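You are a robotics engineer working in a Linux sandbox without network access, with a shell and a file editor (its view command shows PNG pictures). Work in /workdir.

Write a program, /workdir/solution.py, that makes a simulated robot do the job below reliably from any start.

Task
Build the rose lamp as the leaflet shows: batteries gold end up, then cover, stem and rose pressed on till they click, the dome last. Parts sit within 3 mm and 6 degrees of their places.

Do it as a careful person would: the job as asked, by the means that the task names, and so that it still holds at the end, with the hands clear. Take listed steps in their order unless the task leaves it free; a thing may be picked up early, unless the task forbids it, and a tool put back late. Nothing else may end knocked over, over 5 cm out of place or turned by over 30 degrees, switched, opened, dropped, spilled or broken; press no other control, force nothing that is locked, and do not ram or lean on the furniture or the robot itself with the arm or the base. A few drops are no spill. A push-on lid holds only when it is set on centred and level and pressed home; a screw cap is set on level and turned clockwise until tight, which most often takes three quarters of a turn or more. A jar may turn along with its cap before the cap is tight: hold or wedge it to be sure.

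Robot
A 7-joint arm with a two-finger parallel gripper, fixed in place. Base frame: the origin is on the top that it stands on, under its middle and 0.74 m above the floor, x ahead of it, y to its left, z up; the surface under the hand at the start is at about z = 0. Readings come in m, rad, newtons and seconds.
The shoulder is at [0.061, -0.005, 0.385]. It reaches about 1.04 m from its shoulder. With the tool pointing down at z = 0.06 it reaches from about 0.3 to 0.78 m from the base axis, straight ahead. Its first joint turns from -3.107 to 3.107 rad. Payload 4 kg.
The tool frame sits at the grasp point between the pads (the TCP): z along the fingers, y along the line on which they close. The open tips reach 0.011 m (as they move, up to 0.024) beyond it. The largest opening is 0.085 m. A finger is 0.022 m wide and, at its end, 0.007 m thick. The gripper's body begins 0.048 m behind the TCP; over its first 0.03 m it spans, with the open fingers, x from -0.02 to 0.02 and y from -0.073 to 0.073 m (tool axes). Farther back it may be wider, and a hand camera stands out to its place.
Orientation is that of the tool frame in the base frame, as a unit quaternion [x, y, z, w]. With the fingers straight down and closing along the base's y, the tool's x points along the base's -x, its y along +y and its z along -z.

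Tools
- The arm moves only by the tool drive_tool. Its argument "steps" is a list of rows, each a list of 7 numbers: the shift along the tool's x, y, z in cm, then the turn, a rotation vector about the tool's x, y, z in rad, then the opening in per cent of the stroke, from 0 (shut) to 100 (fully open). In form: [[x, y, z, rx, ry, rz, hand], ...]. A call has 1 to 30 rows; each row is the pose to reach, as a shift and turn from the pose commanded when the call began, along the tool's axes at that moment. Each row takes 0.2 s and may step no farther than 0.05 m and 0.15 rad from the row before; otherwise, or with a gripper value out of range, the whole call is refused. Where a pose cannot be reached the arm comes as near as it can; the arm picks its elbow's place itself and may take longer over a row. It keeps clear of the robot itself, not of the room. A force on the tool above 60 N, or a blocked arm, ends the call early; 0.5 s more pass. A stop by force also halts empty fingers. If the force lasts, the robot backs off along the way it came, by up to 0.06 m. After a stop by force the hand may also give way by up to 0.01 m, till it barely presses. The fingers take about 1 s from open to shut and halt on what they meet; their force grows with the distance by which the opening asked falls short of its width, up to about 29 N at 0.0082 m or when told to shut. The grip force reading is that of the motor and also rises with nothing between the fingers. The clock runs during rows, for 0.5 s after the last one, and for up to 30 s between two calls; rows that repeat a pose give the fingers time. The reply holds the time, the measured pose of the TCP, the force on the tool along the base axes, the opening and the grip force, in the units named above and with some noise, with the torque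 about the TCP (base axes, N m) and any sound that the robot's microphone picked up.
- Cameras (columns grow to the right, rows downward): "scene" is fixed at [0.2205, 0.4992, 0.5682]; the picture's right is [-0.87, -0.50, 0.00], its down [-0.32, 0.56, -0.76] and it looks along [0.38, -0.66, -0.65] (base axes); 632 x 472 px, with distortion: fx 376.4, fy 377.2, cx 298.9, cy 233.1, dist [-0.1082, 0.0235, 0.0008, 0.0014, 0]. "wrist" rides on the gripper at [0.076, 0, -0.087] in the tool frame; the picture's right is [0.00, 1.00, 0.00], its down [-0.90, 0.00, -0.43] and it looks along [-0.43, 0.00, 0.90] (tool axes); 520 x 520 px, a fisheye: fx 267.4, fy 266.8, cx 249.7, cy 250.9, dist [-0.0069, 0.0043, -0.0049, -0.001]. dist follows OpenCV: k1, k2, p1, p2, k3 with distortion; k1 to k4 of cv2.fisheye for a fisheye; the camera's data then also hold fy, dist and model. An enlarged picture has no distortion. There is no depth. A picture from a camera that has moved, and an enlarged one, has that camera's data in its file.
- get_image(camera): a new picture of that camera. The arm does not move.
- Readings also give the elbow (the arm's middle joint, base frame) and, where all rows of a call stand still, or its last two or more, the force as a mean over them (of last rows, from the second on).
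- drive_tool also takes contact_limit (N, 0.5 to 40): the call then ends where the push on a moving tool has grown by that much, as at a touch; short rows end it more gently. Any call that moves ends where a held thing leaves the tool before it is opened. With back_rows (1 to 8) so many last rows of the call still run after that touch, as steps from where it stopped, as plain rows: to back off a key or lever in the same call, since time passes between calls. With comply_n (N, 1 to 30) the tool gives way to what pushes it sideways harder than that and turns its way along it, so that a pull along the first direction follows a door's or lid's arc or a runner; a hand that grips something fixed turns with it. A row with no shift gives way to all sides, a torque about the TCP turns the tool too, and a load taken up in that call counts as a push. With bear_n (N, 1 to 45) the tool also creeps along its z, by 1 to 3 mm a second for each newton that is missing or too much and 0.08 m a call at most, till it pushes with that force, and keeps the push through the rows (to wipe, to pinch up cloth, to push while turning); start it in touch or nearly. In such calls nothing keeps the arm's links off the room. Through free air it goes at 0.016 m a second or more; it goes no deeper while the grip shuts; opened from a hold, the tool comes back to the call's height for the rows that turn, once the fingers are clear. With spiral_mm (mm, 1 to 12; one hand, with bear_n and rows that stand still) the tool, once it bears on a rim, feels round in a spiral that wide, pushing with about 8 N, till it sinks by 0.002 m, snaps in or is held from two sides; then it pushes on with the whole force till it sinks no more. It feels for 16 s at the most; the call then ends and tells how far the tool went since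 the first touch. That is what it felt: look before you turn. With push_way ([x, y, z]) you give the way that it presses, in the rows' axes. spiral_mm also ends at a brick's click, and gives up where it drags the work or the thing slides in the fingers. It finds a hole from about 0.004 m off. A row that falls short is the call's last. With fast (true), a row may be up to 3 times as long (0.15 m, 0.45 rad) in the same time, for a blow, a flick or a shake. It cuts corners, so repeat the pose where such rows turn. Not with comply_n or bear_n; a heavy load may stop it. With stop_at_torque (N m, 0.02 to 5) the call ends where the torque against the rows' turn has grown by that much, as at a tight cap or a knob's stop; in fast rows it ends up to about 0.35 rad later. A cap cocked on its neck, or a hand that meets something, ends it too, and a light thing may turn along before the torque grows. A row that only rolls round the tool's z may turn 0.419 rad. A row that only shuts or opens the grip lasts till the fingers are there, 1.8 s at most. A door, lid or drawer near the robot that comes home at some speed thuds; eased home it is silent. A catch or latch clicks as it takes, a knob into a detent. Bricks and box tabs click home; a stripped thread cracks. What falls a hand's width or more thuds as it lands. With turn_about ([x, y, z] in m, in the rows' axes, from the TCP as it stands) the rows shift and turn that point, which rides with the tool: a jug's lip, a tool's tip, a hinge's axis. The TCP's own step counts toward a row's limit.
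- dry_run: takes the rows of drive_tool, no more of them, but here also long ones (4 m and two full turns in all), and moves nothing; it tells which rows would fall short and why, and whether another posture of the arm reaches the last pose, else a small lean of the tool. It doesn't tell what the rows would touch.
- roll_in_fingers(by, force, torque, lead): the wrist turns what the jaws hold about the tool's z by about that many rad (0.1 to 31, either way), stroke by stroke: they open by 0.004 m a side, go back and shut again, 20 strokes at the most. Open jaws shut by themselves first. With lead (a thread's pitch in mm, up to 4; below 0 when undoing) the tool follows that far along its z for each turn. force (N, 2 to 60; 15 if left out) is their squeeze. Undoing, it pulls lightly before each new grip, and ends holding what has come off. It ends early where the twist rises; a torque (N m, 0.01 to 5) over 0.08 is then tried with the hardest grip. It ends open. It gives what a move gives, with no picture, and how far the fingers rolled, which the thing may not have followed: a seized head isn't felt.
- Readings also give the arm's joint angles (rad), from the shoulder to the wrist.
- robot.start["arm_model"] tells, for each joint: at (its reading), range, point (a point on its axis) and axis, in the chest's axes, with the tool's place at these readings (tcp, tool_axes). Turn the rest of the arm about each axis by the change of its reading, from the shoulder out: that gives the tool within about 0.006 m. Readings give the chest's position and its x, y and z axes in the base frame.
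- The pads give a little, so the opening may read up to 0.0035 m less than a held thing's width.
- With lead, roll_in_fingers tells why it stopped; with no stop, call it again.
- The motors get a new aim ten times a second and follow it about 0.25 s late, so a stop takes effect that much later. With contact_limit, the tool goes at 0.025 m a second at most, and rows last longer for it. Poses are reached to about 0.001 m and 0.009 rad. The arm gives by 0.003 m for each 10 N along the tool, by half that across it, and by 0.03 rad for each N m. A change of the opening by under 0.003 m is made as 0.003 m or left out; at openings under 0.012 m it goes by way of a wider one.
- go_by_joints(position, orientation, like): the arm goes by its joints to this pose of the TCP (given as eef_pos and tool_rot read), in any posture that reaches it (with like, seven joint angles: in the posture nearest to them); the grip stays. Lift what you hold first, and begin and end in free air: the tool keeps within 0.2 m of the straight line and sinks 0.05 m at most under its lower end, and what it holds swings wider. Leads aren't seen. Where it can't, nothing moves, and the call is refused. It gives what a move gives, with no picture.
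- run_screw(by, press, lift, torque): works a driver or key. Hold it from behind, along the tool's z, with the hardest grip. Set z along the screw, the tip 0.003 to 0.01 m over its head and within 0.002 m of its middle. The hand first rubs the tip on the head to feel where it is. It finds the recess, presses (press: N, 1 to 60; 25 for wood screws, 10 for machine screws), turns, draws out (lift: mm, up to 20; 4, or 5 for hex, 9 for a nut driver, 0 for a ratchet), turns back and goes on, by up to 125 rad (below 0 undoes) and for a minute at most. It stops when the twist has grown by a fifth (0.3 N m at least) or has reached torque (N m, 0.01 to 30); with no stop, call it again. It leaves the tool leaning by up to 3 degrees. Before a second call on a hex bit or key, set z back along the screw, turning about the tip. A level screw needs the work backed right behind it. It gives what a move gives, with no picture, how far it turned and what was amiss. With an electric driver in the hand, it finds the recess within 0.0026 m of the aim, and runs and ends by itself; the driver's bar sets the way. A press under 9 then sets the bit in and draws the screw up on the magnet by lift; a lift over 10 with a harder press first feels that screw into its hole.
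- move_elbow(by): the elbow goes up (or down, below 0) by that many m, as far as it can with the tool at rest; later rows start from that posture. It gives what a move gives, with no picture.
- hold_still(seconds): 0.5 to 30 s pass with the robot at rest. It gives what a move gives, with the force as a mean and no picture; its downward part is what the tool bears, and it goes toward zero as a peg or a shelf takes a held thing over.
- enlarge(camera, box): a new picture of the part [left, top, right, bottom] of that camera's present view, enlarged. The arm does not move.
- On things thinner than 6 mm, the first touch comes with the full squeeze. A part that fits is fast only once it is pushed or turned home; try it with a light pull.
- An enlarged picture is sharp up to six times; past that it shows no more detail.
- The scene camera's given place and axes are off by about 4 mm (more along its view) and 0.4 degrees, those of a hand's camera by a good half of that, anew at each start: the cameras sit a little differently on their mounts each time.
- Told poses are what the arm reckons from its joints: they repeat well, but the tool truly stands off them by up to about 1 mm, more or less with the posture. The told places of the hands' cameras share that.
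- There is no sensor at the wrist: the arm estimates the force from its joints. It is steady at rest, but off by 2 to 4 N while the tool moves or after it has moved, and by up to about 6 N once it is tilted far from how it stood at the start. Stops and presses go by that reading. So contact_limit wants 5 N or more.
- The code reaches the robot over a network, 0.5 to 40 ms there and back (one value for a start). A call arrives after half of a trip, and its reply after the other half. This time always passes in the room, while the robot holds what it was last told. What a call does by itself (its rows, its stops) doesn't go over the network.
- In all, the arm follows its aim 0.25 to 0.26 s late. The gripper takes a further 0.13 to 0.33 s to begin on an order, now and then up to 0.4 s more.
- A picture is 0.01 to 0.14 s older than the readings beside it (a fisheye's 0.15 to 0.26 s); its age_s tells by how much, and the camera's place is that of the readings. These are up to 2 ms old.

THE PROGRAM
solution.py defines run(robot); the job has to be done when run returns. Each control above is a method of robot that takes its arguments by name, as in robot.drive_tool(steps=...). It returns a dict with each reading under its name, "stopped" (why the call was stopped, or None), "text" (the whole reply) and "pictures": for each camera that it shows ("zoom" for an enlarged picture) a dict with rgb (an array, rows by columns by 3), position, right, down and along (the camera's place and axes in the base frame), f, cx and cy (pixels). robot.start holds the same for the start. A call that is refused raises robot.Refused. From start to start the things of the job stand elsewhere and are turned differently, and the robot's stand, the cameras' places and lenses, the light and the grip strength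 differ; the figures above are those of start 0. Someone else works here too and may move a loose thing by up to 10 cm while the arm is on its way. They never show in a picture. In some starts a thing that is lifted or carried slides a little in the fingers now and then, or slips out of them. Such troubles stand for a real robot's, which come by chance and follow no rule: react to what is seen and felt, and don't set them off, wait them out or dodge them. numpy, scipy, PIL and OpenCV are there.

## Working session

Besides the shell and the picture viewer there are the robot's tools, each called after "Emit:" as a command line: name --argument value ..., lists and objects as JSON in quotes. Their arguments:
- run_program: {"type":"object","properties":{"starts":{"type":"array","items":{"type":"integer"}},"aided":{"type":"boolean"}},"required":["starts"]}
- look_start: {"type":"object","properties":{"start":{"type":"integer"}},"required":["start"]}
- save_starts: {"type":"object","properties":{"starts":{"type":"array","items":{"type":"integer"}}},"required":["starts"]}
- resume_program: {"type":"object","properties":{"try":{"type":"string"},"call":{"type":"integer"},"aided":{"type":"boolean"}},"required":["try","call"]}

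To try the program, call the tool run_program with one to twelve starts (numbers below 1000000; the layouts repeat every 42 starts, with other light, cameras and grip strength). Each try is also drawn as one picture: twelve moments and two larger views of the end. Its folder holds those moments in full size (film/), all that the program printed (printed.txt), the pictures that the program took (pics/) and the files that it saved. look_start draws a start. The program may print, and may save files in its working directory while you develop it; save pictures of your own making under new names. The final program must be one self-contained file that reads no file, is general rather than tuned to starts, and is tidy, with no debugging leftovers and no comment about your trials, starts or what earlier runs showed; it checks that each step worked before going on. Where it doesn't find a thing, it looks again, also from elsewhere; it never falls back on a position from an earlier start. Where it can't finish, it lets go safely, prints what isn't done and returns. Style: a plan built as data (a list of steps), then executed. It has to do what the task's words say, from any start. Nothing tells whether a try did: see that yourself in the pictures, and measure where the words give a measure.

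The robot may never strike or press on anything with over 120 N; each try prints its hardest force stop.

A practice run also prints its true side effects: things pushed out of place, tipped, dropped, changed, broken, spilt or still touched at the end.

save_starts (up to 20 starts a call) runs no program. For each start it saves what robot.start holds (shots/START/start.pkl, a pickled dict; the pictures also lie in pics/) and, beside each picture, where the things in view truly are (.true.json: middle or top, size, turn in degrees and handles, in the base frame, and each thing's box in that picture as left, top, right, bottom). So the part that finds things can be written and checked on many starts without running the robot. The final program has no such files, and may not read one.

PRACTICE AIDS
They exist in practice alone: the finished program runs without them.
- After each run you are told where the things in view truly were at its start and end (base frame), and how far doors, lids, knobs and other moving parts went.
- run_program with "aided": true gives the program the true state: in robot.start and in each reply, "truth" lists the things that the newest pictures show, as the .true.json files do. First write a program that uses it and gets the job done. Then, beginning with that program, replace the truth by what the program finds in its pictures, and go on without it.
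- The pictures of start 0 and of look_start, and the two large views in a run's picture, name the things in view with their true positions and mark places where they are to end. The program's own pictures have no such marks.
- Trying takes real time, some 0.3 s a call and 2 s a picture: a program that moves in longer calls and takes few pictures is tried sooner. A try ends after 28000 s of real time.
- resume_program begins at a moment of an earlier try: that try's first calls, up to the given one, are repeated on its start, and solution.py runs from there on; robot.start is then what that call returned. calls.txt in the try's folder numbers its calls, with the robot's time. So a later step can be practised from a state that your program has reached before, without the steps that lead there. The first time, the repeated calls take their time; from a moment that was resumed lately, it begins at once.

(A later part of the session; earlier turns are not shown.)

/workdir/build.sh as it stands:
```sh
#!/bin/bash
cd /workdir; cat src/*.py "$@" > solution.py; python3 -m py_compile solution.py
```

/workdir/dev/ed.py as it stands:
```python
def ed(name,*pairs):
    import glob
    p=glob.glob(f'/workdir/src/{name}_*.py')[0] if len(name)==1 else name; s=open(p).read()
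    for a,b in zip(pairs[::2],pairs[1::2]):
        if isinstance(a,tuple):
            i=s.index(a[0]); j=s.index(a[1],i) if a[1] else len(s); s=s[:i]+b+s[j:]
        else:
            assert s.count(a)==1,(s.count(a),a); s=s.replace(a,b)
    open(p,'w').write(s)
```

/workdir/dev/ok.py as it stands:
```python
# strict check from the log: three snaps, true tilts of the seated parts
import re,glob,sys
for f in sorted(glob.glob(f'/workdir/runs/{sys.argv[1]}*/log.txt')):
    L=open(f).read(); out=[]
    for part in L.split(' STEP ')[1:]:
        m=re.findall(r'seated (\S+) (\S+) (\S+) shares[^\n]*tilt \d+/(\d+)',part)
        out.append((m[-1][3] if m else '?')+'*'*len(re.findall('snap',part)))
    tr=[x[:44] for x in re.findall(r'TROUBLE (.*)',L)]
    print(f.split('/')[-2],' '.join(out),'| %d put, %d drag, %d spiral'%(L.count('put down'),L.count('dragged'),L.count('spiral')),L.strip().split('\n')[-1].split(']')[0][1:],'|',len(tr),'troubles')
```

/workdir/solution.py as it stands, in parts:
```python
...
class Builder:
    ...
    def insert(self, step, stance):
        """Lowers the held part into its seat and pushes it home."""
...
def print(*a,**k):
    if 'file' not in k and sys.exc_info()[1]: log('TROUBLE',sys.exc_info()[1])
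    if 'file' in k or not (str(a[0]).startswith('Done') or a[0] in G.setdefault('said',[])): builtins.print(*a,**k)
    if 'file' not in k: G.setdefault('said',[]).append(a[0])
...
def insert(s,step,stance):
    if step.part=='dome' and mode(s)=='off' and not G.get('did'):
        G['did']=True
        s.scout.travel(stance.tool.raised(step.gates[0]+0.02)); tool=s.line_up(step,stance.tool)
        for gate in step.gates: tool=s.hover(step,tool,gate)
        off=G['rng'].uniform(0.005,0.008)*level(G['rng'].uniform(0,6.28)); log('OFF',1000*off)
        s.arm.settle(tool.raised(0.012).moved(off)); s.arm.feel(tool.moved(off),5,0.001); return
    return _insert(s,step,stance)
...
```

```bash
cd /workdir; for r in 016_start16 033_start130 036_start171; do echo == $r; awk '/STEP set the dome/{p=1} p' runs/$r/log.txt | grep -B5 -A7 "slipped" | cut -c1-200; done; for r in 034_start135 031_start94 032_start98; do echo == $r; grep -B5 -A7 "slipped" runs/$r/log.txt | cut -c1-200 | head -30; done
```

```text
== 016_start16
[592 p141 858/897s]   board 2 share 0.77 moved [-0.6  0.5 -0. ] rot [-0.  -0.   0.1]
[600 p143 869/910s]   measure dome True floor 0.0 share 0.54 err[ 0.5 -0.5 -0.5] tilt 0/0 yaw -0/40.0 
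[608 p145 881/922s]   measure dome True floor 0.0 share 0.49 err[ 0.3 -0.2 -0.5] tilt 0/0 yaw 0/40.0 
[608 p145 881/922s]   pick dome w20 c0.2 lean 10 roll 0 ease 0.26 op 36 to [424.1 159.3  27. ]
[619 p146 899/934s]       drive_tool {} p [321.9  32.7 191.5] F [0.6, 1.2, -2.8] op 0.0  the held thing left the tool 
[619 p146 899/934s] TROUBLE the part slipped out of the fingers
[627 p148 909/943s]   board 2 share 0.79 moved [ 0.2  0.4 -0. ] rot [-0. -0. -0.]
[641 p152 924/961s]   found 6 [] missing ['dome']
[648 p154 937/971s]       drive_tool {} p [390.8  24.2 198.3] F [-0.6, 0.2, -0.3] op 16.0  the arm was blocked (upper arm on something outside) 
[648 p154 937/971s] TROUBLE the arm was stopped: stopped in row 23: the arm was blocked (upper arm on something outside); the commanded pose is now the measured one
[658 p156 950/980s]   board 2 share 0.82 moved [-1.3 -0.5 -0. ] rot [ 0.  -0.  -0.3]
[676 p160 975/999s]   measure dome True floor 0.0 share 0.47 err[-0.3  0.3 -0.5] tilt 0/0 yaw -0/39.0 
[684 p162 986/1009s]   measure dome True floor 0.0 share 0.50 err[-0.2  0.2 -0.5] tilt 0/0 yaw 0/39.0 
== 033_start130
[600 p138 984/1095s] STEP set the dome over it all
[609 p141 995/1102s]   board 3 share 0.79 moved [ 0.2 -0.2 -0. ] rot [-0.  0. -0.]
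[617 p143 1007/1110s]   measure dome True floor 0.0 share 0.47 err[-0.7  0.3 -0.5] tilt 0/0 yaw 0/-164.0 
[617 p143 1007/1110s]   pick dome w20 c0.1 lean 10 roll 0 ease 0.42 op 36 to [310.5 -95.3  27. ]
[628 p144 1026/1117s]       drive_tool {} p [ 181.8 -288.3  191.8] F [0.8, -0.1, 0.4] op 0.0  the held thing left the tool 
[628 p144 1026/1117s] TROUBLE the part slipped out of the fingers
[635 p146 1036/1122s]   board 2 share 0.85 moved [-0.9  0.8 -0. ] rot [-0.  -0.   0.1]
[655 p152 1065/1139s]   measure dome True floor 0.0 share 0.49 err[-0.9 -0.3 -0.5] tilt 0/0 yaw -0/-165.0 
[655 p152 1065/1139s]   found 6 ['dome[ 180 -288   71]'] missing []
[663 p154 1079/1147s]   measure dome True floor 0.0 share 0.46 err[-0.5 -0.5 -0.5] tilt 0/0 yaw -0/-165.0 
[663 p154 1079/1147s]   pick dome w20 c0.1 lean 10 roll 0 ease 0.43 op 36 to [310.5 -95.3  27. ]
[674 p155 1097/1153s]   picked: last look share 0.48 moved [-0.   0.1  0. ] rot [ 0.  0. -0.] op 19.7 g 32.2
[674 p155 1097/1153s]   insert c0.1 lean 10 roll -0 ease 0.30 op 36
== 036_start171
[726 p157 1259/1520s] TROUBLE the dome does not go in
[742 p160 1293/1571s]   measure base False floor 0.0 share 0.12 err[0.8 1.4 0. ] tilt 0/0 yaw -141/-140.0 [-0.2  0.3  3.4  4.5 -6.6  5.6]
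[754 p164 1313/1593s]   found 4 [] missing ['base']
[755 p165 1313/1595s]   found 1 [] missing ['base']
[780 p172 1354/1635s]       drive_tool {} p [286.  339.8 205.4] F [-1.1, 0.4, -0.1] op 0.0  the held thing left the tool 
[780 p172 1354/1635s] TROUBLE the part slipped out of the fingers
[820 p184 1424/1700s]   measure base True floor 0.0 share 0.56 err[0.4 1.3 0. ] tilt 0/0 yaw 40/-140.0 [-0.2  0.3  3.4  4.5 -6.6  5.6]
[830 p186 1446/1715s]   measure dome True floor 0.0 share 0.45 err[-0.8  1.4 -0.5] tilt 0/0 yaw 0/16.0 
[830 p186 1446/1715s]   found 4 ['base[463 156  20]', 'dome[215 302  71]'] missing []
[838 p188 1462/1727s]   measure dome True floor 0.0 share 0.52 err[-0.5  1.1 -0.5] tilt 0/0 yaw 0/16.0 
[838 p188 1462/1728s]   pick dome w20 c0.1 lean 10 roll -0 ease 0.52 op 36 to [463.4 156.3  27. ]
[849 p189 1481/1736s]   picked: last look share 0.57 moved [-0.1 -0.1 -0. ] rot [ 0.  0. -0.] op 19.5 g 33.4
[849 p189 1481/1736s]   insert c0.1 lean 10 roll -0 ease 0.80 op 36
== 034_start135
[436 p102 709/720s]   measure stem True floor 0.0 share 0.84 err[ 1.7 -0.7  0. ] tilt 90/91 yaw 150/67.0 
[436 p102 709/721s]   pick stem w12 c0.8 lean 50 roll -0 ease 0.58 op 28 to [485.5 123.   60. ]
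[451 p103 732/728s]   picked: last look share 0.61 moved [-0.1  0.   0. ] rot [ 0.  0. -0.] op 11.6 g 31.7
[451 p103 732/728s]   insert c0.5 lean 40 roll 0 ease 0.92 op 28
[452 p103 733/729s]       drive_tool {} p [462.  389.9  83. ] F [1.0, 0.8, -1.3] op 0.0  the held thing left the tool 
[452 p103 733/729s] TROUBLE the part slipped out of the fingers
[459 p105 743/734s]   board 2 share 0.77 moved [ 0.8  1.4 -0. ] rot [ 0.  0. -0.]
[471 p109 757/746s]   found 6 ['stem[408 352   6]'] missing []
[477 p111 766/756s]   measure stem True floor 0.0 share 0.56 err[ 1.5 -0.2  0. ] tilt 90/91 yaw 123/33.0 
[477 p111 766/758s]   pick stem w12 c0.8 lean 50 roll -0 ease 0.44 op 28 to [485.5 123.   60. ]
[490 p112 786/764s]   picked: last look share 0.53 moved [0.2 0.  0. ] rot [0.  0.  0.1] op 11.6 g 31.7
[490 p112 786/764s]   insert c0.5 lean 40 roll 0 ease 0.92 op 28
[495 p113 794/770s]    hold share 0.84 best 0.84 moved [-0.5  0.5  0.7] rot [-0.2 -0.4  0.1] err[ 0.8 -1.8 -0.6] tilt 0/1 yaw -82/168.0
== 031_start94
[410 p89 690/589s]   measure stem True floor 0.0 share 0.46 err[ 0.6 -1.2  0. ] tilt 90/91 yaw -91/5.0 
[410 p89 690/589s]   pick stem w12 c0.8 lean 50 roll -0 ease 0.59 op 28 to [378.1 -44.   60. ]
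[425 p90 715/599s]   picked: last look share 0.43 moved [0.2 0.3 0. ] rot [-0.   0.  -0.3] op 12.1 g 26.5
[425 p90 715/599s]   insert c0.5 lean 40 roll -0 ease 0.87 op 28
[426 p90 717/601s]       drive_tool {} p [573.3  70.   84.5] F [0.0, -0.9, -1.1] op 0.0  the held thing left the tool 
[426 p90 717/601s] TROUBLE the part slipped out of the fingers
[433 p92 726/607s]   board 2 share 0.80 moved [-1.3 -0.1 -0. ] rot [ 0.  -0.  -0.4]
[447 p96 742/620s]   found 6 ['stem[537  73   6]'] missing []
[455 p98 755/628s]   FLIPPED
[455 p98 755/628s]   measure stem True floor 0.0 share 0.74 err[0.4 0.2 0. ] tilt 90/91 yaw -130/-39.0 
[455 p98 755/628s]   pick stem w12 c1.2 lean 50 roll -0 ease 0.12 op 28 to [378.1 -44.   60. ]
[467 p99 778/637s]   picked: last look share 0.44 moved [-0.5  0.2  0. ] rot [-0.   0.   1.3] op 12.1 g 26.6
[467 p99 778/637s]   insert c0.5 lean 40 roll -0 ease 0.87 op 28
--
[485 p103 806/658s]       drive_tool {'bear_n': 22} p [391.2 -58.5  96.9] F [-3.2, -1.1, 21.2] op 12.1  
[485 p103 806/658s] TROUBLE the stem goes in without a click, so it may be upside down
[487 p103 809/661s]   put down c0.9 lean 50 roll -0 ease 0.51 op 28 [580.  58.   6.] [0. 1. 0.]
[494 p104 820/669s]    hold share 0.39 best 0.46 moved [-0.2  0.2  0.4] rot [-0.  0. -0.] err[ 0.  -0.8 -1.5] tilt 90/90 yaw 90/-180.0
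[495 p104 822/670s]       drive_tool {} p [580.2  95.5  42.6] F [0.1, 0.2, 2.2] op 0.0  the held thing left the tool 
[495 p104 822/670s] TROUBLE the part slipped out of the fingers
[502 p106 833/677s]   board 2 share 0.85 moved [ 1.9 -0.5 -0. ] rot [-0.  0.  0.]
[519 p110 854/694s]   found 6 ['stem[584  98   6]'] missing []
[529 p112 870/709s]   measure stem True floor 0.0 share 0.45 err[ 0.1 -0.2  0. ] tilt 90/91 yaw -93/179.0 
[529 p112 870/710s]   pick stem w12 c0.9 lean 50 roll -0 ease 0.40 op 28 to [377.7 -43.2  60. ]
[542 p113 891/719s]   picked: last look share 0.50 moved [-0.7  0.1  0. ] rot [-0.  0.  1.] op 11.7 g 26.1
[542 p113 891/719s]   insert c0.5 lean 40 roll -0 ease 0.86 op 28
[549 p114 902/727s]    hold share 0.90 best 0.90 moved [-0.3 -0.2  1.1] rot [ 0.1 -0.2 -0.1] err[-0.9  1.4 -0.8] tilt 0/1 yaw 132/51.0
== 032_start98
[601 p142 999/776s]    hold share 0.13 best 0.20 moved [-1.2  0.2 -0.3] rot [-0.1 -0.3  0. ] err[ 0.5 -0.9  0.3] tilt 0/3 yaw -2/-154.0
[601 p142 999/776s]    DRIFT battery [-0.9 -1.2  0.3] -3
[603 p143 1000/778s]    base share 0.74 moved [ 0.2 -0.3  0. ] rot [ 0.  0. -0.] err[-3.  -2.7  0. ] tilt 0/0 yaw -115/-115.0
[608 p143 1006/781s]       drive_tool {'contact_limit': 9} p [385.  100.8 111.1] F [0.2, -0.6, 1.4] op 14.0  touch 
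[609 p143 1011/784s]       drive_tool {'bear_n': 7, 'spiral_mm': 4} p [382.8 101.8 114.5] F [0.6, -0.4, 1.8] op 0.0  the held thing left the tool 
[609 p143 1011/784s] TROUBLE the part slipped out of the fingers
[620 p146 1024/792s]   seated inf inf inf shares 0.12 0.06 err[-14.1 -13.5 -12.5] tilt 1/90 yaw -115/-54.0
[638 p151 1050/808s]   seated inf inf inf shares 0.09 0.03 err[-17.5 -17.6 -15.8] tilt 1/90 yaw -115/-54.0
[638 p151 1050/808s] TROUBLE the battery does not sit right
[645 p153 1061/814s]   board 2 share 0.92 moved [ 0.6 -0.9 -0. ] rot [ 0.  -0.   0.1]
[683 p161 1123/866s]   measure battery True floor 0.04 share 0.33 err[ 1.5 -0.2  5.2] tilt 89/90 yaw 37/-54.0 
[701 p165 1158/889s]   measure battery True floor 0.04 share 0.25 err[ 0.5 -0.3  5.2] tilt 89/90 yaw 37/-54.0 
[701 p165 1158/910s]   pick battery w14 c0.6 lean 19 roll -0 ease 0.69 op 30 to [340. 440.   0.]
```

```bash
cd /workdir; cat src/a_geom.py; awk 'length>120{print FILENAME": "FNR}' src/*.py; cat src/*.py > tmp/plain.py; python3 tmp/unused.py; python3 -m pyflakes tmp/plain.py 2>&1 | head; ./build.sh dev/hooks.py
```

```text
"""Builds the rose lamp: finds the parts with the wrist camera and fits them as the leaflet shows."""
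from collections import namedtuple
from contextlib import suppress
from functools import lru_cache
from itertools import product, takewhile

import cv2
import numpy as np
from scipy.spatial.transform import Rotation

rad = np.radians
UP = np.array([0.0, 0.0, 1.0])


class Trouble(Exception):
    """A step did not work out; it may be tried again."""


class Blocked(Trouble):
    """The arm can't get to where it is sent."""


# ---------------------------------------------------------------- geometry

def unit(v):
    v = np.asarray(v, float)
    return v / np.maximum(np.linalg.norm(v, axis=-1, keepdims=True), 1e-12)


def wrap(angle):
    return (angle + np.pi) % (2 * np.pi) - np.pi


def spin(vector):
    return Rotation.from_rotvec(vector).as_matrix()


def turn_of(matrix):
    return Rotation.from_matrix(matrix).as_rotvec()


def rot_y(a):
    return np.array([[np.cos(a), 0, np.sin(a)], [0, 1, 0], [-np.sin(a), 0, np.cos(a)]])


def rot_z(a):
    return np.array([[np.cos(a), -np.sin(a), 0], [np.sin(a), np.cos(a), 0], [0, 0, 1]])


def level(heading):
    return np.array([np.cos(heading), np.sin(heading), 0.0])


def angle_between(a, b):
    return float(np.arccos(np.clip(unit(a) @ unit(b), -1, 1)))


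def swing(a, b):
    """The shortest rotation that takes direction a to direction b."""
    axis = np.cross(a, b)
    if np.linalg.norm(axis) < 1e-9:
        axis = np.cross(a, [0.6, 0.8, 0.0])
    return spin(unit(axis) * angle_between(a, b))


def aim(heading, pitch=0.0, roll=0.0):
    """Tool axes. The camera faces the heading; pitch swings the fingers from straight down
    toward the heading and roll swings them to its left."""
    return rot_z(heading) @ rot_y(-pitch) @ spin([roll, 0, 0]) @ np.diag([-1.0, 1.0, -1.0])


class Pose:
    """A place p and axes R (columns)."""

    def __init__(self, p, R=None):
        self.p = np.array(p, float)
        self.R = np.eye(3) if R is None else np.array(R, float)

    def __matmul__(self, other):
        return Pose(self.at(other.p), self.R @ other.R)

    def at(self, points):
        return np.asarray(points, float) @ self.R.T + self.p

    def inv(self):
        return Pose(-self.R.T @ self.p, self.R.T)

    def moved(self, shift):
        return Pose(self.p + shift, self.R)

    def raised(self, height):
        return self.moved(height * UP)

    def turned(self, angle):
        return Pose(self.p, self.R @ rot_z(angle))

    @property
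    def axis(self):
        return self.R[:, 2]

    @property
    def yaw(self):
        return float(np.arctan2(self.R[1, 0], self.R[0, 0]))


ORIGIN = Pose([0, 0, 0])


def line(a, b, stride=0.03, twist=0.12):
    """Evenly spaced poses from a (left out) to b."""
    turn = turn_of(a.R.T @ b.R)
    n = int(max(1, np.ceil(np.linalg.norm(b.p - a.p) / stride), np.ceil(np.linalg.norm(turn) / twist)))
    return [Pose(a.p + (b.p - a.p) * k / n, a.R @ spin(turn * k / n)) for k in range(1, n + 1)]


def spread(spots, apart):
    """Those of the spots that lie this far from all that were taken before them."""
    taken = []
    for spot in spots:
        if all(np.linalg.norm((spot - other)[:2]) > apart for other in taken):
            taken.append(spot)
    return taken


def solid(pose, low, high, rounded=False):
    """A block, or a cylinder along z, from low to high in the axes of a pose.
    It is kept as slabs: rows of a normal, the offset of the middle and half the thickness."""
    half = np.abs(np.subtract(high, low)) / 2
    normals, halves = np.eye(3), half
    if rounded:
        normals = np.array([level(t) for t in np.arange(6) * np.pi / 6] + [UP])
        halves = [half[0]] * 6 + [half[2]]
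    normals = normals @ pose.R.T
    return np.column_stack([normals, normals @ pose.at(np.add(low, high) / 2), halves])


def skin(front, back, step, rounded=False):
    """Points on a tapering block, or a cone, between two rectangles (x from, x to, y from, y to, z)."""
    front, back = np.array(front, float), np.array(back, float)
    points = []
    for x0, x1, y0, y1, z in np.linspace(front, back, 1 + int(np.ceil(abs(front[4] - back[4]) / step))):
        u, v = (a.ravel() for a in np.meshgrid(*[np.linspace(-1, 1, 1 + int(np.ceil(abs(size) / step)))
                                                 for size in (x1 - x0, y1 - y0)]))
        out = np.maximum(np.abs(u), np.abs(v))
        if rounded:
            u, v = np.array([u, v]) * out / np.maximum(np.hypot(u, v), 1e-9)
        layer = np.column_stack([x0 + (x1 - x0) * (u + 1) / 2, y0 + (y1 - y0) * (v + 1) / 2, np.full(len(u), z)])
        points.append(layer[out == 1] if points else layer)
    return np.vstack(points)


class Solids:
    """Several solids, to keep away from or to be hidden by."""

    def __init__(self, solids):
        slabs = np.array([np.resize(s, (7, 5)) for s in solids], np.float32)
        self.normals, self.offsets, self.halves = slabs[..., :3], slabs[..., 3:4], slabs[..., 4:]

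    def gap(self, points):
        """How far each point is from the nearest solid, at the least."""
        outside = self.normals @ points.T.astype(np.float32)
        outside -= self.offsets
        np.abs(outside, out=outside)
        outside -= self.halves
        return outside.max(axis=1).min(axis=0)

    def hide(self, eye, points, margin=0.0008):
        """Which points lie in or behind a solid as seen from the eye."""
        start, way = self.normals @ eye[:, None] - self.offsets, self.normals @ (points - eye).T + 1e-12
        a, b = (-self.halves - margin - start) / way, (self.halves + margin - start) / way
        enter, leave = np.minimum(a, b).max(axis=1), np.maximum(a, b).min(axis=1)
        return np.any((enter < leave) & (enter < 1) & (enter > 0), axis=0)
unused def run
no doc run 13
no doc __init__ 13
python3.13: No module named pyflakes
```

Emit:
run_program --starts '[190,191,192,193,194,195,196,197,198,210,211,212]' --aided true

```text
start 190: the program ran to its end; ended at 1238 s after 737 calls; force stops 0; side effects: none; picture: runs/039_start190/film.png
truly, at the start (base frame, m): lamp base middle [0.413, 0.068, 0.02], turned -52.0 degrees; battery middle [0.538, 0.373, 0.025], turned 164.0 degrees; battery middle [0.482, 0.374, 0.025], turned 87.0 degrees; battery middle [0.534, 0.237, 0.029], turned -135.0 degrees; leaf pick middle [0.711, 0.216, 0.042], turned -135.0 degrees; leaf pick middle [0.668, 0.173, 0.042], turned -135.0 degrees; lamp dome middle [0.443, -0.128, 0.072], turned -20.0 degrees; battery cover middle [0.686, 0.092, 0.037], turned -135.0 degrees; light stem middle [0.77, 0.285, 0.006], turned -26.0 degrees; lamp rose middle [0.684, 0.383, 0.02], turned 39.0 degrees; lamp parts board middle [0.647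, 0.194, 0.009], turned -135.0 degrees
truly, at the end (base frame, m): lamp base middle [0.411, 0.068, 0.02], turned -52.0 degrees; leaf pick middle [0.388, 0.099, 0.058], turned 128.0 degrees; leaf pick middle [0.435, 0.038, 0.058], turned 127.0 degrees; lamp dome middle [0.41, 0.069, 0.099], turned 18.0 degrees; battery cover middle [0.411, 0.068, 0.053], turned -47.0 degrees; light stem middle [0.411, 0.068, 0.082], turned 53.0 degrees; lamp rose middle [0.411, 0.069, 0.113], turned -116.0 degrees; lamp parts board middle [0.647, 0.195, 0.009], turned -135.0 degrees; rose lamp leaflet middle [0.763, -0.063, 0.133], turned -135.0 degrees
press the cover on: the cover has slid in the fingers

start 191: the program ran to its end; ended at 1146 s after 701 calls; force stops 0; side effects: none; picture: runs/039_start191/film.png
truly, at the start (base frame, m): lamp base middle [0.464, 0.015, 0.02], turned 39.0 degrees; battery middle [0.666, 0.283, 0.025], turned -126.0 degrees; battery middle [0.624, 0.338, 0.025], turned 41.0 degrees; battery middle [0.789, 0.212, 0.025], turned -95.0 degrees; leaf pick middle [0.675, 0.18, 0.042], turned -135.0 degrees; leaf pick middle [0.633, 0.138, 0.042], turned -135.0 degrees; lamp dome middle [0.345, -0.128, 0.072], turned -19.0 degrees; battery cover middle [0.651, 0.057, 0.037], turned -135.0 degrees; light stem middle [0.449, 0.317, 0.006], turned 46.0 degrees; lamp rose middle [0.812, 0.19, 0.02], turned -60.0 degrees; lamp parts board middle [0.612, 0.159, 0.009], turned -135.0 degrees; rose lamp leaflet middle [0.728, -0.099, 0.133], turned -135.0 degrees
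truly, at the end (base frame, m): lamp base middle [0.465, 0.016, 0.02], turned 41.0 degrees; leaf pick middle [0.494, 0.041, 0.058], turned 42.0 degrees; leaf pick middle [0.436, -0.01, 0.058], turned -139.0 degrees; lamp dome middle [0.465, 0.016, 0.099], turned 6.0 degrees; battery cover middle [0.465, 0.016, 0.053], turned 169.0 degrees; light stem middle [0.465, 0.016, 0.082], turned 64.0 degrees; lamp rose middle [0.465, 0.016, 0.113], turned -91.0 degrees; lamp parts board middle [0.612, 0.159, 0.009], turned -135.0 degrees; rose lamp leaflet middle [0.728, -0.099, 0.133], turned -135.0 degrees

start 192: the program ran to its end; ended at 1163 s after 701 calls; force stops 0; side effects: none; picture: runs/039_start192/film.png
truly, at the start (base frame, m): lamp base middle [0.437, -0.069, 0.02], turned -128.0 degrees; battery middle [0.774, -0.077, 0.025], turned 129.0 degrees; battery middle [0.672, 0.109, 0.025], turned -86.0 degrees; battery middle [0.786, -0.291, 0.025], turned -152.0 degrees; leaf pick middle [0.705, -0.2, 0.042], turned -180.0 degrees; leaf pick middle [0.645, -0.2, 0.042], turned 180.0 degrees; lamp dome middle [0.242, -0.24, 0.072], turned -170.0 degrees; battery cover middle [0.6, -0.27, 0.037], turned 180.0 degrees; light stem middle [0.779, -0.214, 0.006], turned 49.0 degrees; lamp rose middle [0.626, -0.123, 0.038], turned 157.0 degrees; rose lamp leaflet middle [0.545, -0.435, 0.133], turned 180.0 degrees
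truly, at the end (base frame, m): lamp base middle [0.437, -0.069, 0.02], turned -128.0 degrees; leaf pick middle [0.461, -0.039, 0.058], turned 52.0 degrees; leaf pick middle [0.414, -0.099, 0.058], turned -128.0 degrees; lamp dome middle [0.437, -0.069, 0.099], turned -121.0 degrees; battery cover middle [0.437, -0.069, 0.053], turned -97.0 degrees; lamp rose middle [0.437, -0.069, 0.113], turned -158.0 degrees; lamp parts board middle [0.645, -0.17, 0.009], turned 180.0 degrees; rose lamp leaflet middle [0.545, -0.435, 0.133], turned 180.0 degrees

start 193: the program ran to its end; ended at 1049 s after 623 calls; force stops 0; side effects: none; picture: runs/039_start193/film.png
truly, at the start (base frame, m): lamp base middle [0.484, 0.012, 0.02], turned 154.0 degrees; battery middle [0.566, 0.331, 0.025], turned -85.0 degrees; battery middle [0.656, 0.339, 0.025], turned -24.0 degrees; battery middle [0.534, 0.237, 0.029], turned -135.0 degrees; leaf pick middle [0.711, 0.216, 0.042], turned -135.0 degrees; leaf pick middle [0.668, 0.173, 0.042], turned -135.0 degrees; lamp dome middle [0.36, -0.106, 0.072], turned -137.0 degrees; battery cover middle [0.686, 0.092, 0.037], turned -135.0 degrees; light stem middle [0.799, 0.237, 0.006], turned 119.0 degrees; lamp rose middle [0.583, 0.203, 0.038], turned 164.0 degrees; rose lamp leaflet middle [0.763, -0.064, 0.133], turned -135.0 degrees; lamp parts board middle [0.647, 0.194, 0.009], turned -135.0 degrees
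truly, at the end (base frame, m): lamp base middle [0.484, 0.012, 0.02], turned 154.0 degrees; leaf pick middle [0.518, -0.005, 0.058], turned 154.0 degrees; leaf pick middle [0.449, 0.029, 0.058], turned 155.0 degrees; lamp dome middle [0.484, 0.012, 0.099], turned -119.0 degrees; battery cover middle [0.484, 0.012, 0.053], turned 134.0 degrees; lamp rose middle [0.484, 0.012, 0.113], turned 145.0 degrees; rose lamp leaflet middle [0.763, -0.064, 0.133], turned -135.0 degrees; lamp parts board middle [0.647, 0.194, 0.009], turned -135.0 degrees
put battery 1 in, gold end up: a part is no longer where it was

start 194: the program ran to its end; ended at 998 s after 618 calls; force stops 0; side effects: none; picture: runs/039_start194/film.png
truly, at the start (base frame, m): lamp base middle [0.371, 0.071, 0.02], turned -12.0 degrees; battery middle [0.54, 0.357, 0.025], turned -59.0 degrees; battery middle [0.667, 0.323, 0.025], turned -60.0 degrees; battery middle [0.749, 0.321, 0.025], turned -1.0 degrees; leaf pick middle [0.709, 0.221, 0.042], turned -127.0 degrees; leaf pick middle [0.673, 0.173, 0.042], turned -127.0 degrees; lamp dome middle [0.485, -0.087, 0.072], turned -151.0 degrees; battery cover middle [0.701, 0.095, 0.037], turned -127.0 degrees; light stem middle [0.59, 0.18, 0.029], turned -127.0 degrees; lamp rose middle [0.793, 0.18, 0.038], turned -145.0 degrees
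truly, at the end (base frame, m): lamp base middle [0.371, 0.071, 0.02], turned -12.0 degrees; leaf pick middle [0.333, 0.079, 0.058], turned 169.0 degrees; leaf pick middle [0.409, 0.063, 0.058], turned 168.0 degrees; lamp dome middle [0.372, 0.072, 0.099], turned -129.0 degrees; battery cover middle [0.371, 0.071, 0.053], turned -29.0 degrees; light stem middle [0.371, 0.071, 0.082], turned -135.0 degrees; lamp rose middle [0.371, 0.071, 0.113], turned 53.0 degrees; lamp parts board middle [0.649, 0.191, 0.009], turned -127.0 degrees; rose lamp leaflet middle [0.763, -0.063, 0.133], turned -135.0 degrees

start 195: the program ran to its end; ended at 1104 s after 664 calls; force stops 0; side effects: none; picture: runs/039_start195/film.png
truly, at the start (base frame, m): lamp base middle [0.317, 0.156, 0.02], turned -112.0 degrees; battery middle [0.55, 0.443, 0.025], turned 8.0 degrees; battery middle [0.454, 0.404, 0.025], turned -123.0 degrees; battery middle [0.624, 0.453, 0.025], turned 164.0 degrees; leaf pick middle [0.64, 0.286, 0.042], turned -135.0 degrees; leaf pick middle [0.598, 0.244, 0.042], turned -135.0 degrees; lamp dome middle [0.365, -0.032, 0.072], turned -57.0 degrees; battery cover middle [0.615, 0.163, 0.037], turned -135.0 degrees; light stem middle [0.387, 0.388, 0.006], turned 39.0 degrees; lamp rose middle [0.55, 0.218, 0.038], turned -137.0 degrees; rose lamp leaflet middle [0.716, 0.035, 0.133], turned -134.0 degrees; lamp parts board middle [0.576, 0.265, 0.009], turned -135.0 degrees
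truly, at the end (base frame, m): lamp base middle [0.317, 0.156, 0.02], turned -112.0 degrees; leaf pick middle [0.302, 0.12, 0.058], turned 67.0 degrees; leaf pick middle [0.332, 0.192, 0.058], turned -113.0 degrees; lamp dome middle [0.317, 0.157, 0.099], turned -27.0 degrees; battery cover middle [0.317, 0.156, 0.053], turned 162.0 degrees; lamp rose middle [0.317, 0.156, 0.113], turned -137.0 degrees; lamp parts board middle [0.576, 0.265, 0.009], turned -135.0 degrees; rose lamp leaflet middle [0.716, 0.035, 0.133], turned -134.0 degrees
put battery 1 in, gold end up: a part is no longer where it was

start 196: the program ran to its end; ended at 1054 s after 642 calls; force stops 0; side effects: none; picture: runs/039_start196/film.png
truly, at the start (base frame, m): lamp base middle [0.433, 0.186, 0.02], turned -4.0 degrees; battery middle [0.493, 0.426, 0.025], turned 131.0 degrees; battery middle [0.514, 0.47, 0.025], turned -15.0 degrees; battery middle [0.534, 0.308, 0.029], turned -135.0 degrees; leaf pick middle [0.711, 0.286, 0.042], turned -135.0 degrees; leaf pick middle [0.668, 0.244, 0.042], turned -135.0 degrees; lamp dome middle [0.453, -0.105, 0.072], turned -83.0 degrees; battery cover middle [0.686, 0.163, 0.037], turned -135.0 degrees; light stem middle [0.844, 0.265, 0.006], turned -123.0 degrees; lamp rose middle [0.712, 0.409, 0.02], turned 158.0 degrees
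truly, at the end (base frame, m): lamp base middle [0.434, 0.186, 0.02], turned -4.0 degrees; leaf pick middle [0.472, 0.184, 0.058], turned 177.0 degrees; leaf pick middle [0.395, 0.189, 0.058], turned 176.0 degrees; lamp dome middle [0.433, 0.187, 0.099], turned -73.0 degrees; battery cover middle [0.434, 0.186, 0.053], turned 138.0 degrees; light stem middle [0.434, 0.186, 0.082], turned 111.0 degrees; lamp rose middle [0.433, 0.186, 0.113], turned 3.0 degrees; lamp parts board middle [0.647, 0.265, 0.009], turned -135.0 degrees; rose lamp leaflet middle [0.763, 0.007, 0.133], turned -135.0 degrees

start 197: the program ran to its end; ended at 1027 s after 629 calls; force stops 0; side effects: none; picture: runs/039_start197/film.png
truly, at the start (base frame, m): lamp base middle [0.283, 0.201, 0.02], turned -2.0 degrees; battery middle [0.38, 0.463, 0.025], turned -55.0 degrees; battery middle [0.445, 0.424, 0.025], turned 70.0 degrees; battery middle [0.428, 0.343, 0.029], turned -135.0 degrees; leaf pick middle [0.605, 0.322, 0.042], turned -135.0 degrees; leaf pick middle [0.562, 0.279, 0.042], turned -135.0 degrees; lamp dome middle [0.333, -0.084, 0.072], turned 42.0 degrees; battery cover middle [0.58, 0.198, 0.037], turned -135.0 degrees; light stem middle [0.481, 0.297, 0.029], turned -135.0 degrees; lamp rose middle [0.583, 0.481, 0.02], turned -78.0 degrees; rose lamp leaflet middle [0.657, 0.042, 0.133], turned -135.0 degrees; lamp parts board middle [0.541, 0.3, 0.009], turned -135.0 degrees
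truly, at the end (base frame, m): lamp base middle [0.284, 0.201, 0.02], turned -2.0 degrees; leaf pick middle [0.322, 0.2, 0.058], turned 178.0 degrees; leaf pick middle [0.245, 0.202, 0.058], turned -1.0 degrees; lamp dome middle [0.283, 0.201, 0.099], turned 34.0 degrees; battery cover middle [0.284, 0.201, 0.053], turned 176.0 degrees; light stem middle [0.284, 0.201, 0.082], turned -140.0 degrees; lamp rose middle [0.284, 0.201, 0.113], turned 59.0 degrees; lamp parts board middle [0.541, 0.3, 0.009], turned -135.0 degrees; rose lamp leaflet middle [0.657, 0.042, 0.133], turned -135.0 degrees

start 198: the program ran to its end; ended at 1021 s after 633 calls; force stops 0; side effects: none; picture: runs/039_start198/film.png
truly, at the start (base frame, m): lamp base middle [0.267, 0.191, 0.02], turned 26.0 degrees; battery middle [0.555, 0.476, 0.025], turned -101.0 degrees; battery middle [0.423, 0.429, 0.025], turned 73.0 degrees; battery middle [0.428, 0.343, 0.029], turned -135.0 degrees; leaf pick middle [0.605, 0.322, 0.042], turned -135.0 degrees; leaf pick middle [0.562, 0.279, 0.042], turned -135.0 degrees; lamp dome middle [0.369, 0.015, 0.072], turned -162.0 degrees; battery cover middle [0.58, 0.198, 0.037], turned -135.0 degrees; light stem middle [0.702, 0.357, 0.006], turned 112.0 degrees; lamp rose middle [0.619, 0.412, 0.02], turned 21.0 degrees; rose lamp leaflet middle [0.661, 0.039, 0.133], turned -135.0 degrees
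truly, at the end (base frame, m): lamp base middle [0.267, 0.191, 0.02], turned 26.0 degrees; leaf pick middle [0.302, 0.208, 0.058], turned -154.0 degrees; leaf pick middle [0.233, 0.174, 0.058], turned 27.0 degrees; lamp dome middle [0.266, 0.191, 0.099], turned -128.0 degrees; battery cover middle [0.267, 0.191, 0.053], turned -47.0 degrees; light stem middle [0.267, 0.191, 0.082], turned 126.0 degrees; lamp rose middle [0.267, 0.191, 0.113], turned 171.0 degrees; lamp parts board middle [0.541, 0.301, 0.009], turned -135.0 degrees; rose lamp leaflet middle [0.661, 0.039, 0.133], turned -135.0 degrees

start 210: the program ran to its end; ended at 1158 s after 703 calls; force stops 0; side effects: none; picture: runs/039_start210/film.png
truly, at the start (base frame, m): lamp base middle [0.442, -0.002, 0.02], turned 150.0 degrees; battery middle [0.492, 0.315, 0.025], turned -40.0 degrees; battery middle [0.52, 0.385, 0.025], turned 146.0 degrees; battery middle [0.499, 0.202, 0.029], turned -135.0 degrees; leaf pick middle [0.675, 0.18, 0.042], turned -135.0 degrees; leaf pick middle [0.633, 0.138, 0.042], turned -135.0 degrees; lamp dome middle [0.411, -0.201, 0.072], turned 63.0 degrees; battery cover middle [0.651, 0.057, 0.037], turned -135.0 degrees; light stem middle [0.751, 0.221, 0.006], turned -19.0 degrees; lamp rose middle [0.745, 0.139, 0.038], turned 5.0 degrees; lamp parts board middle [0.612, 0.159, 0.009], turned -135.0 degrees
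truly, at the end (base frame, m): lamp base middle [0.442, -0.002, 0.02], turned 150.0 degrees; leaf pick middle [0.409, 0.017, 0.058], turned 151.0 degrees; leaf pick middle [0.476, -0.021, 0.058], turned -30.0 degrees; lamp dome middle [0.442, -0.001, 0.099], turned 97.0 degrees; battery cover middle [0.442, -0.002, 0.053], turned 175.0 degrees; light stem middle [0.442, -0.002, 0.082], turned 52.0 degrees; lamp rose middle [0.442, -0.002, 0.113], turned -142.0 degrees; lamp parts board middle [0.612, 0.159, 0.009], turned -135.0 degrees; rose lamp leaflet middle [0.728, -0.099, 0.133], turned -135.0 degrees

start 211: the program ran to its end; ended at 1033 s after 636 calls; force stops 0; side effects: none; picture: runs/039_start211/film.png
truly, at the start (base frame, m): lamp base middle [0.342, 0.183, 0.02], turned -21.0 degrees; battery middle [0.509, 0.471, 0.025], turned 132.0 degrees; battery middle [0.503, 0.342, 0.029], turned -137.0 degrees; battery middle [0.463, 0.304, 0.029], turned -137.0 degrees; leaf pick middle [0.639, 0.276, 0.042], turned -137.0 degrees; leaf pick middle [0.595, 0.235, 0.042], turned -137.0 degrees; lamp dome middle [0.36, -0.036, 0.072], turned 57.0 degrees; battery cover middle [0.609, 0.153, 0.037], turned -137.0 degrees; light stem middle [0.514, 0.256, 0.029], turned -137.0 degrees; lamp rose middle [0.679, 0.352, 0.02], turned -141.0 degrees; rose lamp leaflet middle [0.693, 0.007, 0.133], turned -135.0 degrees; lamp parts board middle [0.574, 0.257, 0.009], turned -137.0 degrees
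truly, at the end (base frame, m): lamp base middle [0.341, 0.183, 0.02], turned -23.0 degrees; leaf pick middle [0.377, 0.169, 0.058], turned 159.0 degrees; leaf pick middle [0.306, 0.198, 0.058], turned -21.0 degrees; lamp dome middle [0.341, 0.184, 0.099], turned 99.0 degrees; battery cover middle [0.341, 0.183, 0.053], turned -144.0 degrees; lamp rose middle [0.342, 0.183, 0.113], turned 12.0 degrees; lamp parts board middle [0.574, 0.257, 0.009], turned -137.0 degrees; rose lamp leaflet middle [0.693, 0.007, 0.133], turned -135.0 degrees

start 212: the program ran to its end; ended at 1031 s after 618 calls; force stops 0; side effects: none; picture: runs/039_start212/film.png
truly, at the start (base frame, m): lamp base middle [0.488, 0.075, 0.02], turned 148.0 degrees; battery middle [0.636, 0.383, 0.025], turned -24.0 degrees; battery middle [0.516, 0.362, 0.025], turned 16.0 degrees; battery middle [0.708, 0.346, 0.025], turned 110.0 degrees; leaf pick middle [0.711, 0.216, 0.042], turned -135.0 degrees; leaf pick middle [0.668, 0.173, 0.042], turned -135.0 degrees; lamp dome middle [0.434, -0.127, 0.072], turned -106.0 degrees; battery cover middle [0.686, 0.092, 0.037], turned -135.0 degrees; light stem middle [0.587, 0.191, 0.029], turned -135.0 degrees; lamp rose middle [0.749, 0.166, 0.038], turned -130.0 degrees; lamp parts board middle [0.647, 0.194, 0.009], turned -135.0 degrees
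truly, at the end (base frame, m): lamp base middle [0.489, 0.075, 0.02], turned 148.0 degrees; leaf pick middle [0.521, 0.055, 0.058], turned 148.0 degrees; leaf pick middle [0.456, 0.096, 0.058], turned 149.0 degrees; lamp dome middle [0.488, 0.076, 0.099], turned -65.0 degrees; battery cover middle [0.489, 0.075, 0.053], turned 146.0 degrees; light stem middle [0.489, 0.075, 0.082], turned -146.0 degrees; lamp rose middle [0.489, 0.075, 0.113], turned 6.0 degrees; lamp parts board middle [0.647, 0.194, 0.009], turned -135.0 degrees; rose lamp leaflet middle [0.763, -0.064, 0.133], turned -135.0 degrees
```

```bash
cd /workdir; python3 dev/ok.py 039; cat > tmp/e.py <<'EOF'
import sys; sys.path.insert(0,'/workdir/dev')
from ed import ed
ed('j',
'''    except Trouble as trouble:
        print("Stopped:''','''    except Exception as trouble:  # whatever stops the job, the hand has to let go safely
        print("Stopped:''',
'''def run(robot):
''','''def run(robot):
    """Works through the plan and leaves the hand clear of the lamp."""
''')
EOF
python3 tmp/e.py; ./build.sh; cp solution.py tmp/final_040.py; tail -22 solution.py; grep -n -i -E "truth|open\(|pickle|start [0-9]|trial|debug|import" solution.py; cat runs/039_start190/printed.txt
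```

```text
039_start190 0 0 0 0* 1* 0 0 1* 0 | 1 put, 0 drag, 3 spiral 737 p159 1238/1383s | 1 troubles
039_start191 0 0 0 0* 0* 0 0 2* 0 | 1 put, 0 drag, 2 spiral 701 p154 1146/1317s | 0 troubles
039_start192 0 0 0 0* 0* 0 0 1* 0 | 1 put, 0 drag, 1 spiral 701 p147 1163/1316s | 0 troubles
039_start193 0 0 0 0* 0* 0 0 0* 0 | 0 put, 0 drag, 1 spiral 623 p144 1048/1271s | 1 troubles
039_start194 0 0 0 0* 0* 0 0 1* 0 | 0 put, 0 drag, 0 spiral 618 p139 998/1107s | 0 troubles
039_start195 0 0 0 0* 1* 0 0 0* 0 | 0 put, 0 drag, 2 spiral 664 p149 1104/1263s | 1 troubles
039_start196 0 0 0 0* 1* 0 0 0* 0 | 0 put, 0 drag, 0 spiral 642 p145 1054/1237s | 0 troubles
039_start197 0 0 0 0* 0* 0 0 0* 0 | 0 put, 0 drag, 1 spiral 629 p141 1026/1205s | 0 troubles
039_start198 0 0 0 0* 1* 0 0 0* 0 | 0 put, 0 drag, 0 spiral 633 p137 1021/1173s | 0 troubles
039_start210 0 0 0 0* 1* 0 0 1* 0 | 1 put, 0 drag, 1 spiral 703 p153 1158/1349s | 0 troubles
039_start211 0 0 0 0* 0* 0 0 1* 0 | 0 put, 0 drag, 2 spiral 636 p146 1033/1238s | 0 troubles
039_start212 0 0 0 0* 0* 0 0 1* 0 | 0 put, 0 drag, 1 spiral 618 p135 1031/1212s | 0 troubles
            if self.room.held:
                self.put_aside()
        finally:
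            if self.room.held:
                self.set_down()


def run(robot):
    """Works through the plan and leaves the hand clear of the lamp."""
    builder, to_do = Builder(robot), list(PLAN)
    try:
        while to_do:
            builder.perform(to_do[0])
            print("Done:", to_do.pop(0).title)
    except Exception as trouble:  # whatever stops the job, the hand has to let go safely
        print("Stopped: %s. Not done: %s." % (trouble, "; ".join(step.title for step in to_do)))
    try:
        if to_do:
            builder.let_go(to_do[0])
        builder.scout.rise(0.25 - builder.arm.pose.p[2])
    except (Trouble, robot.Refused) as trouble:
        print("The hand could not get clear: %s." % trouble)
2:from collections import namedtuple
3:from contextlib import suppress
4:from functools import lru_cache
5:from itertools import product, takewhile
7:import cv2
8:import numpy as np
9:from scipy.spatial.transform import Rotation
press the cover on: the cover has slid in the fingers
```

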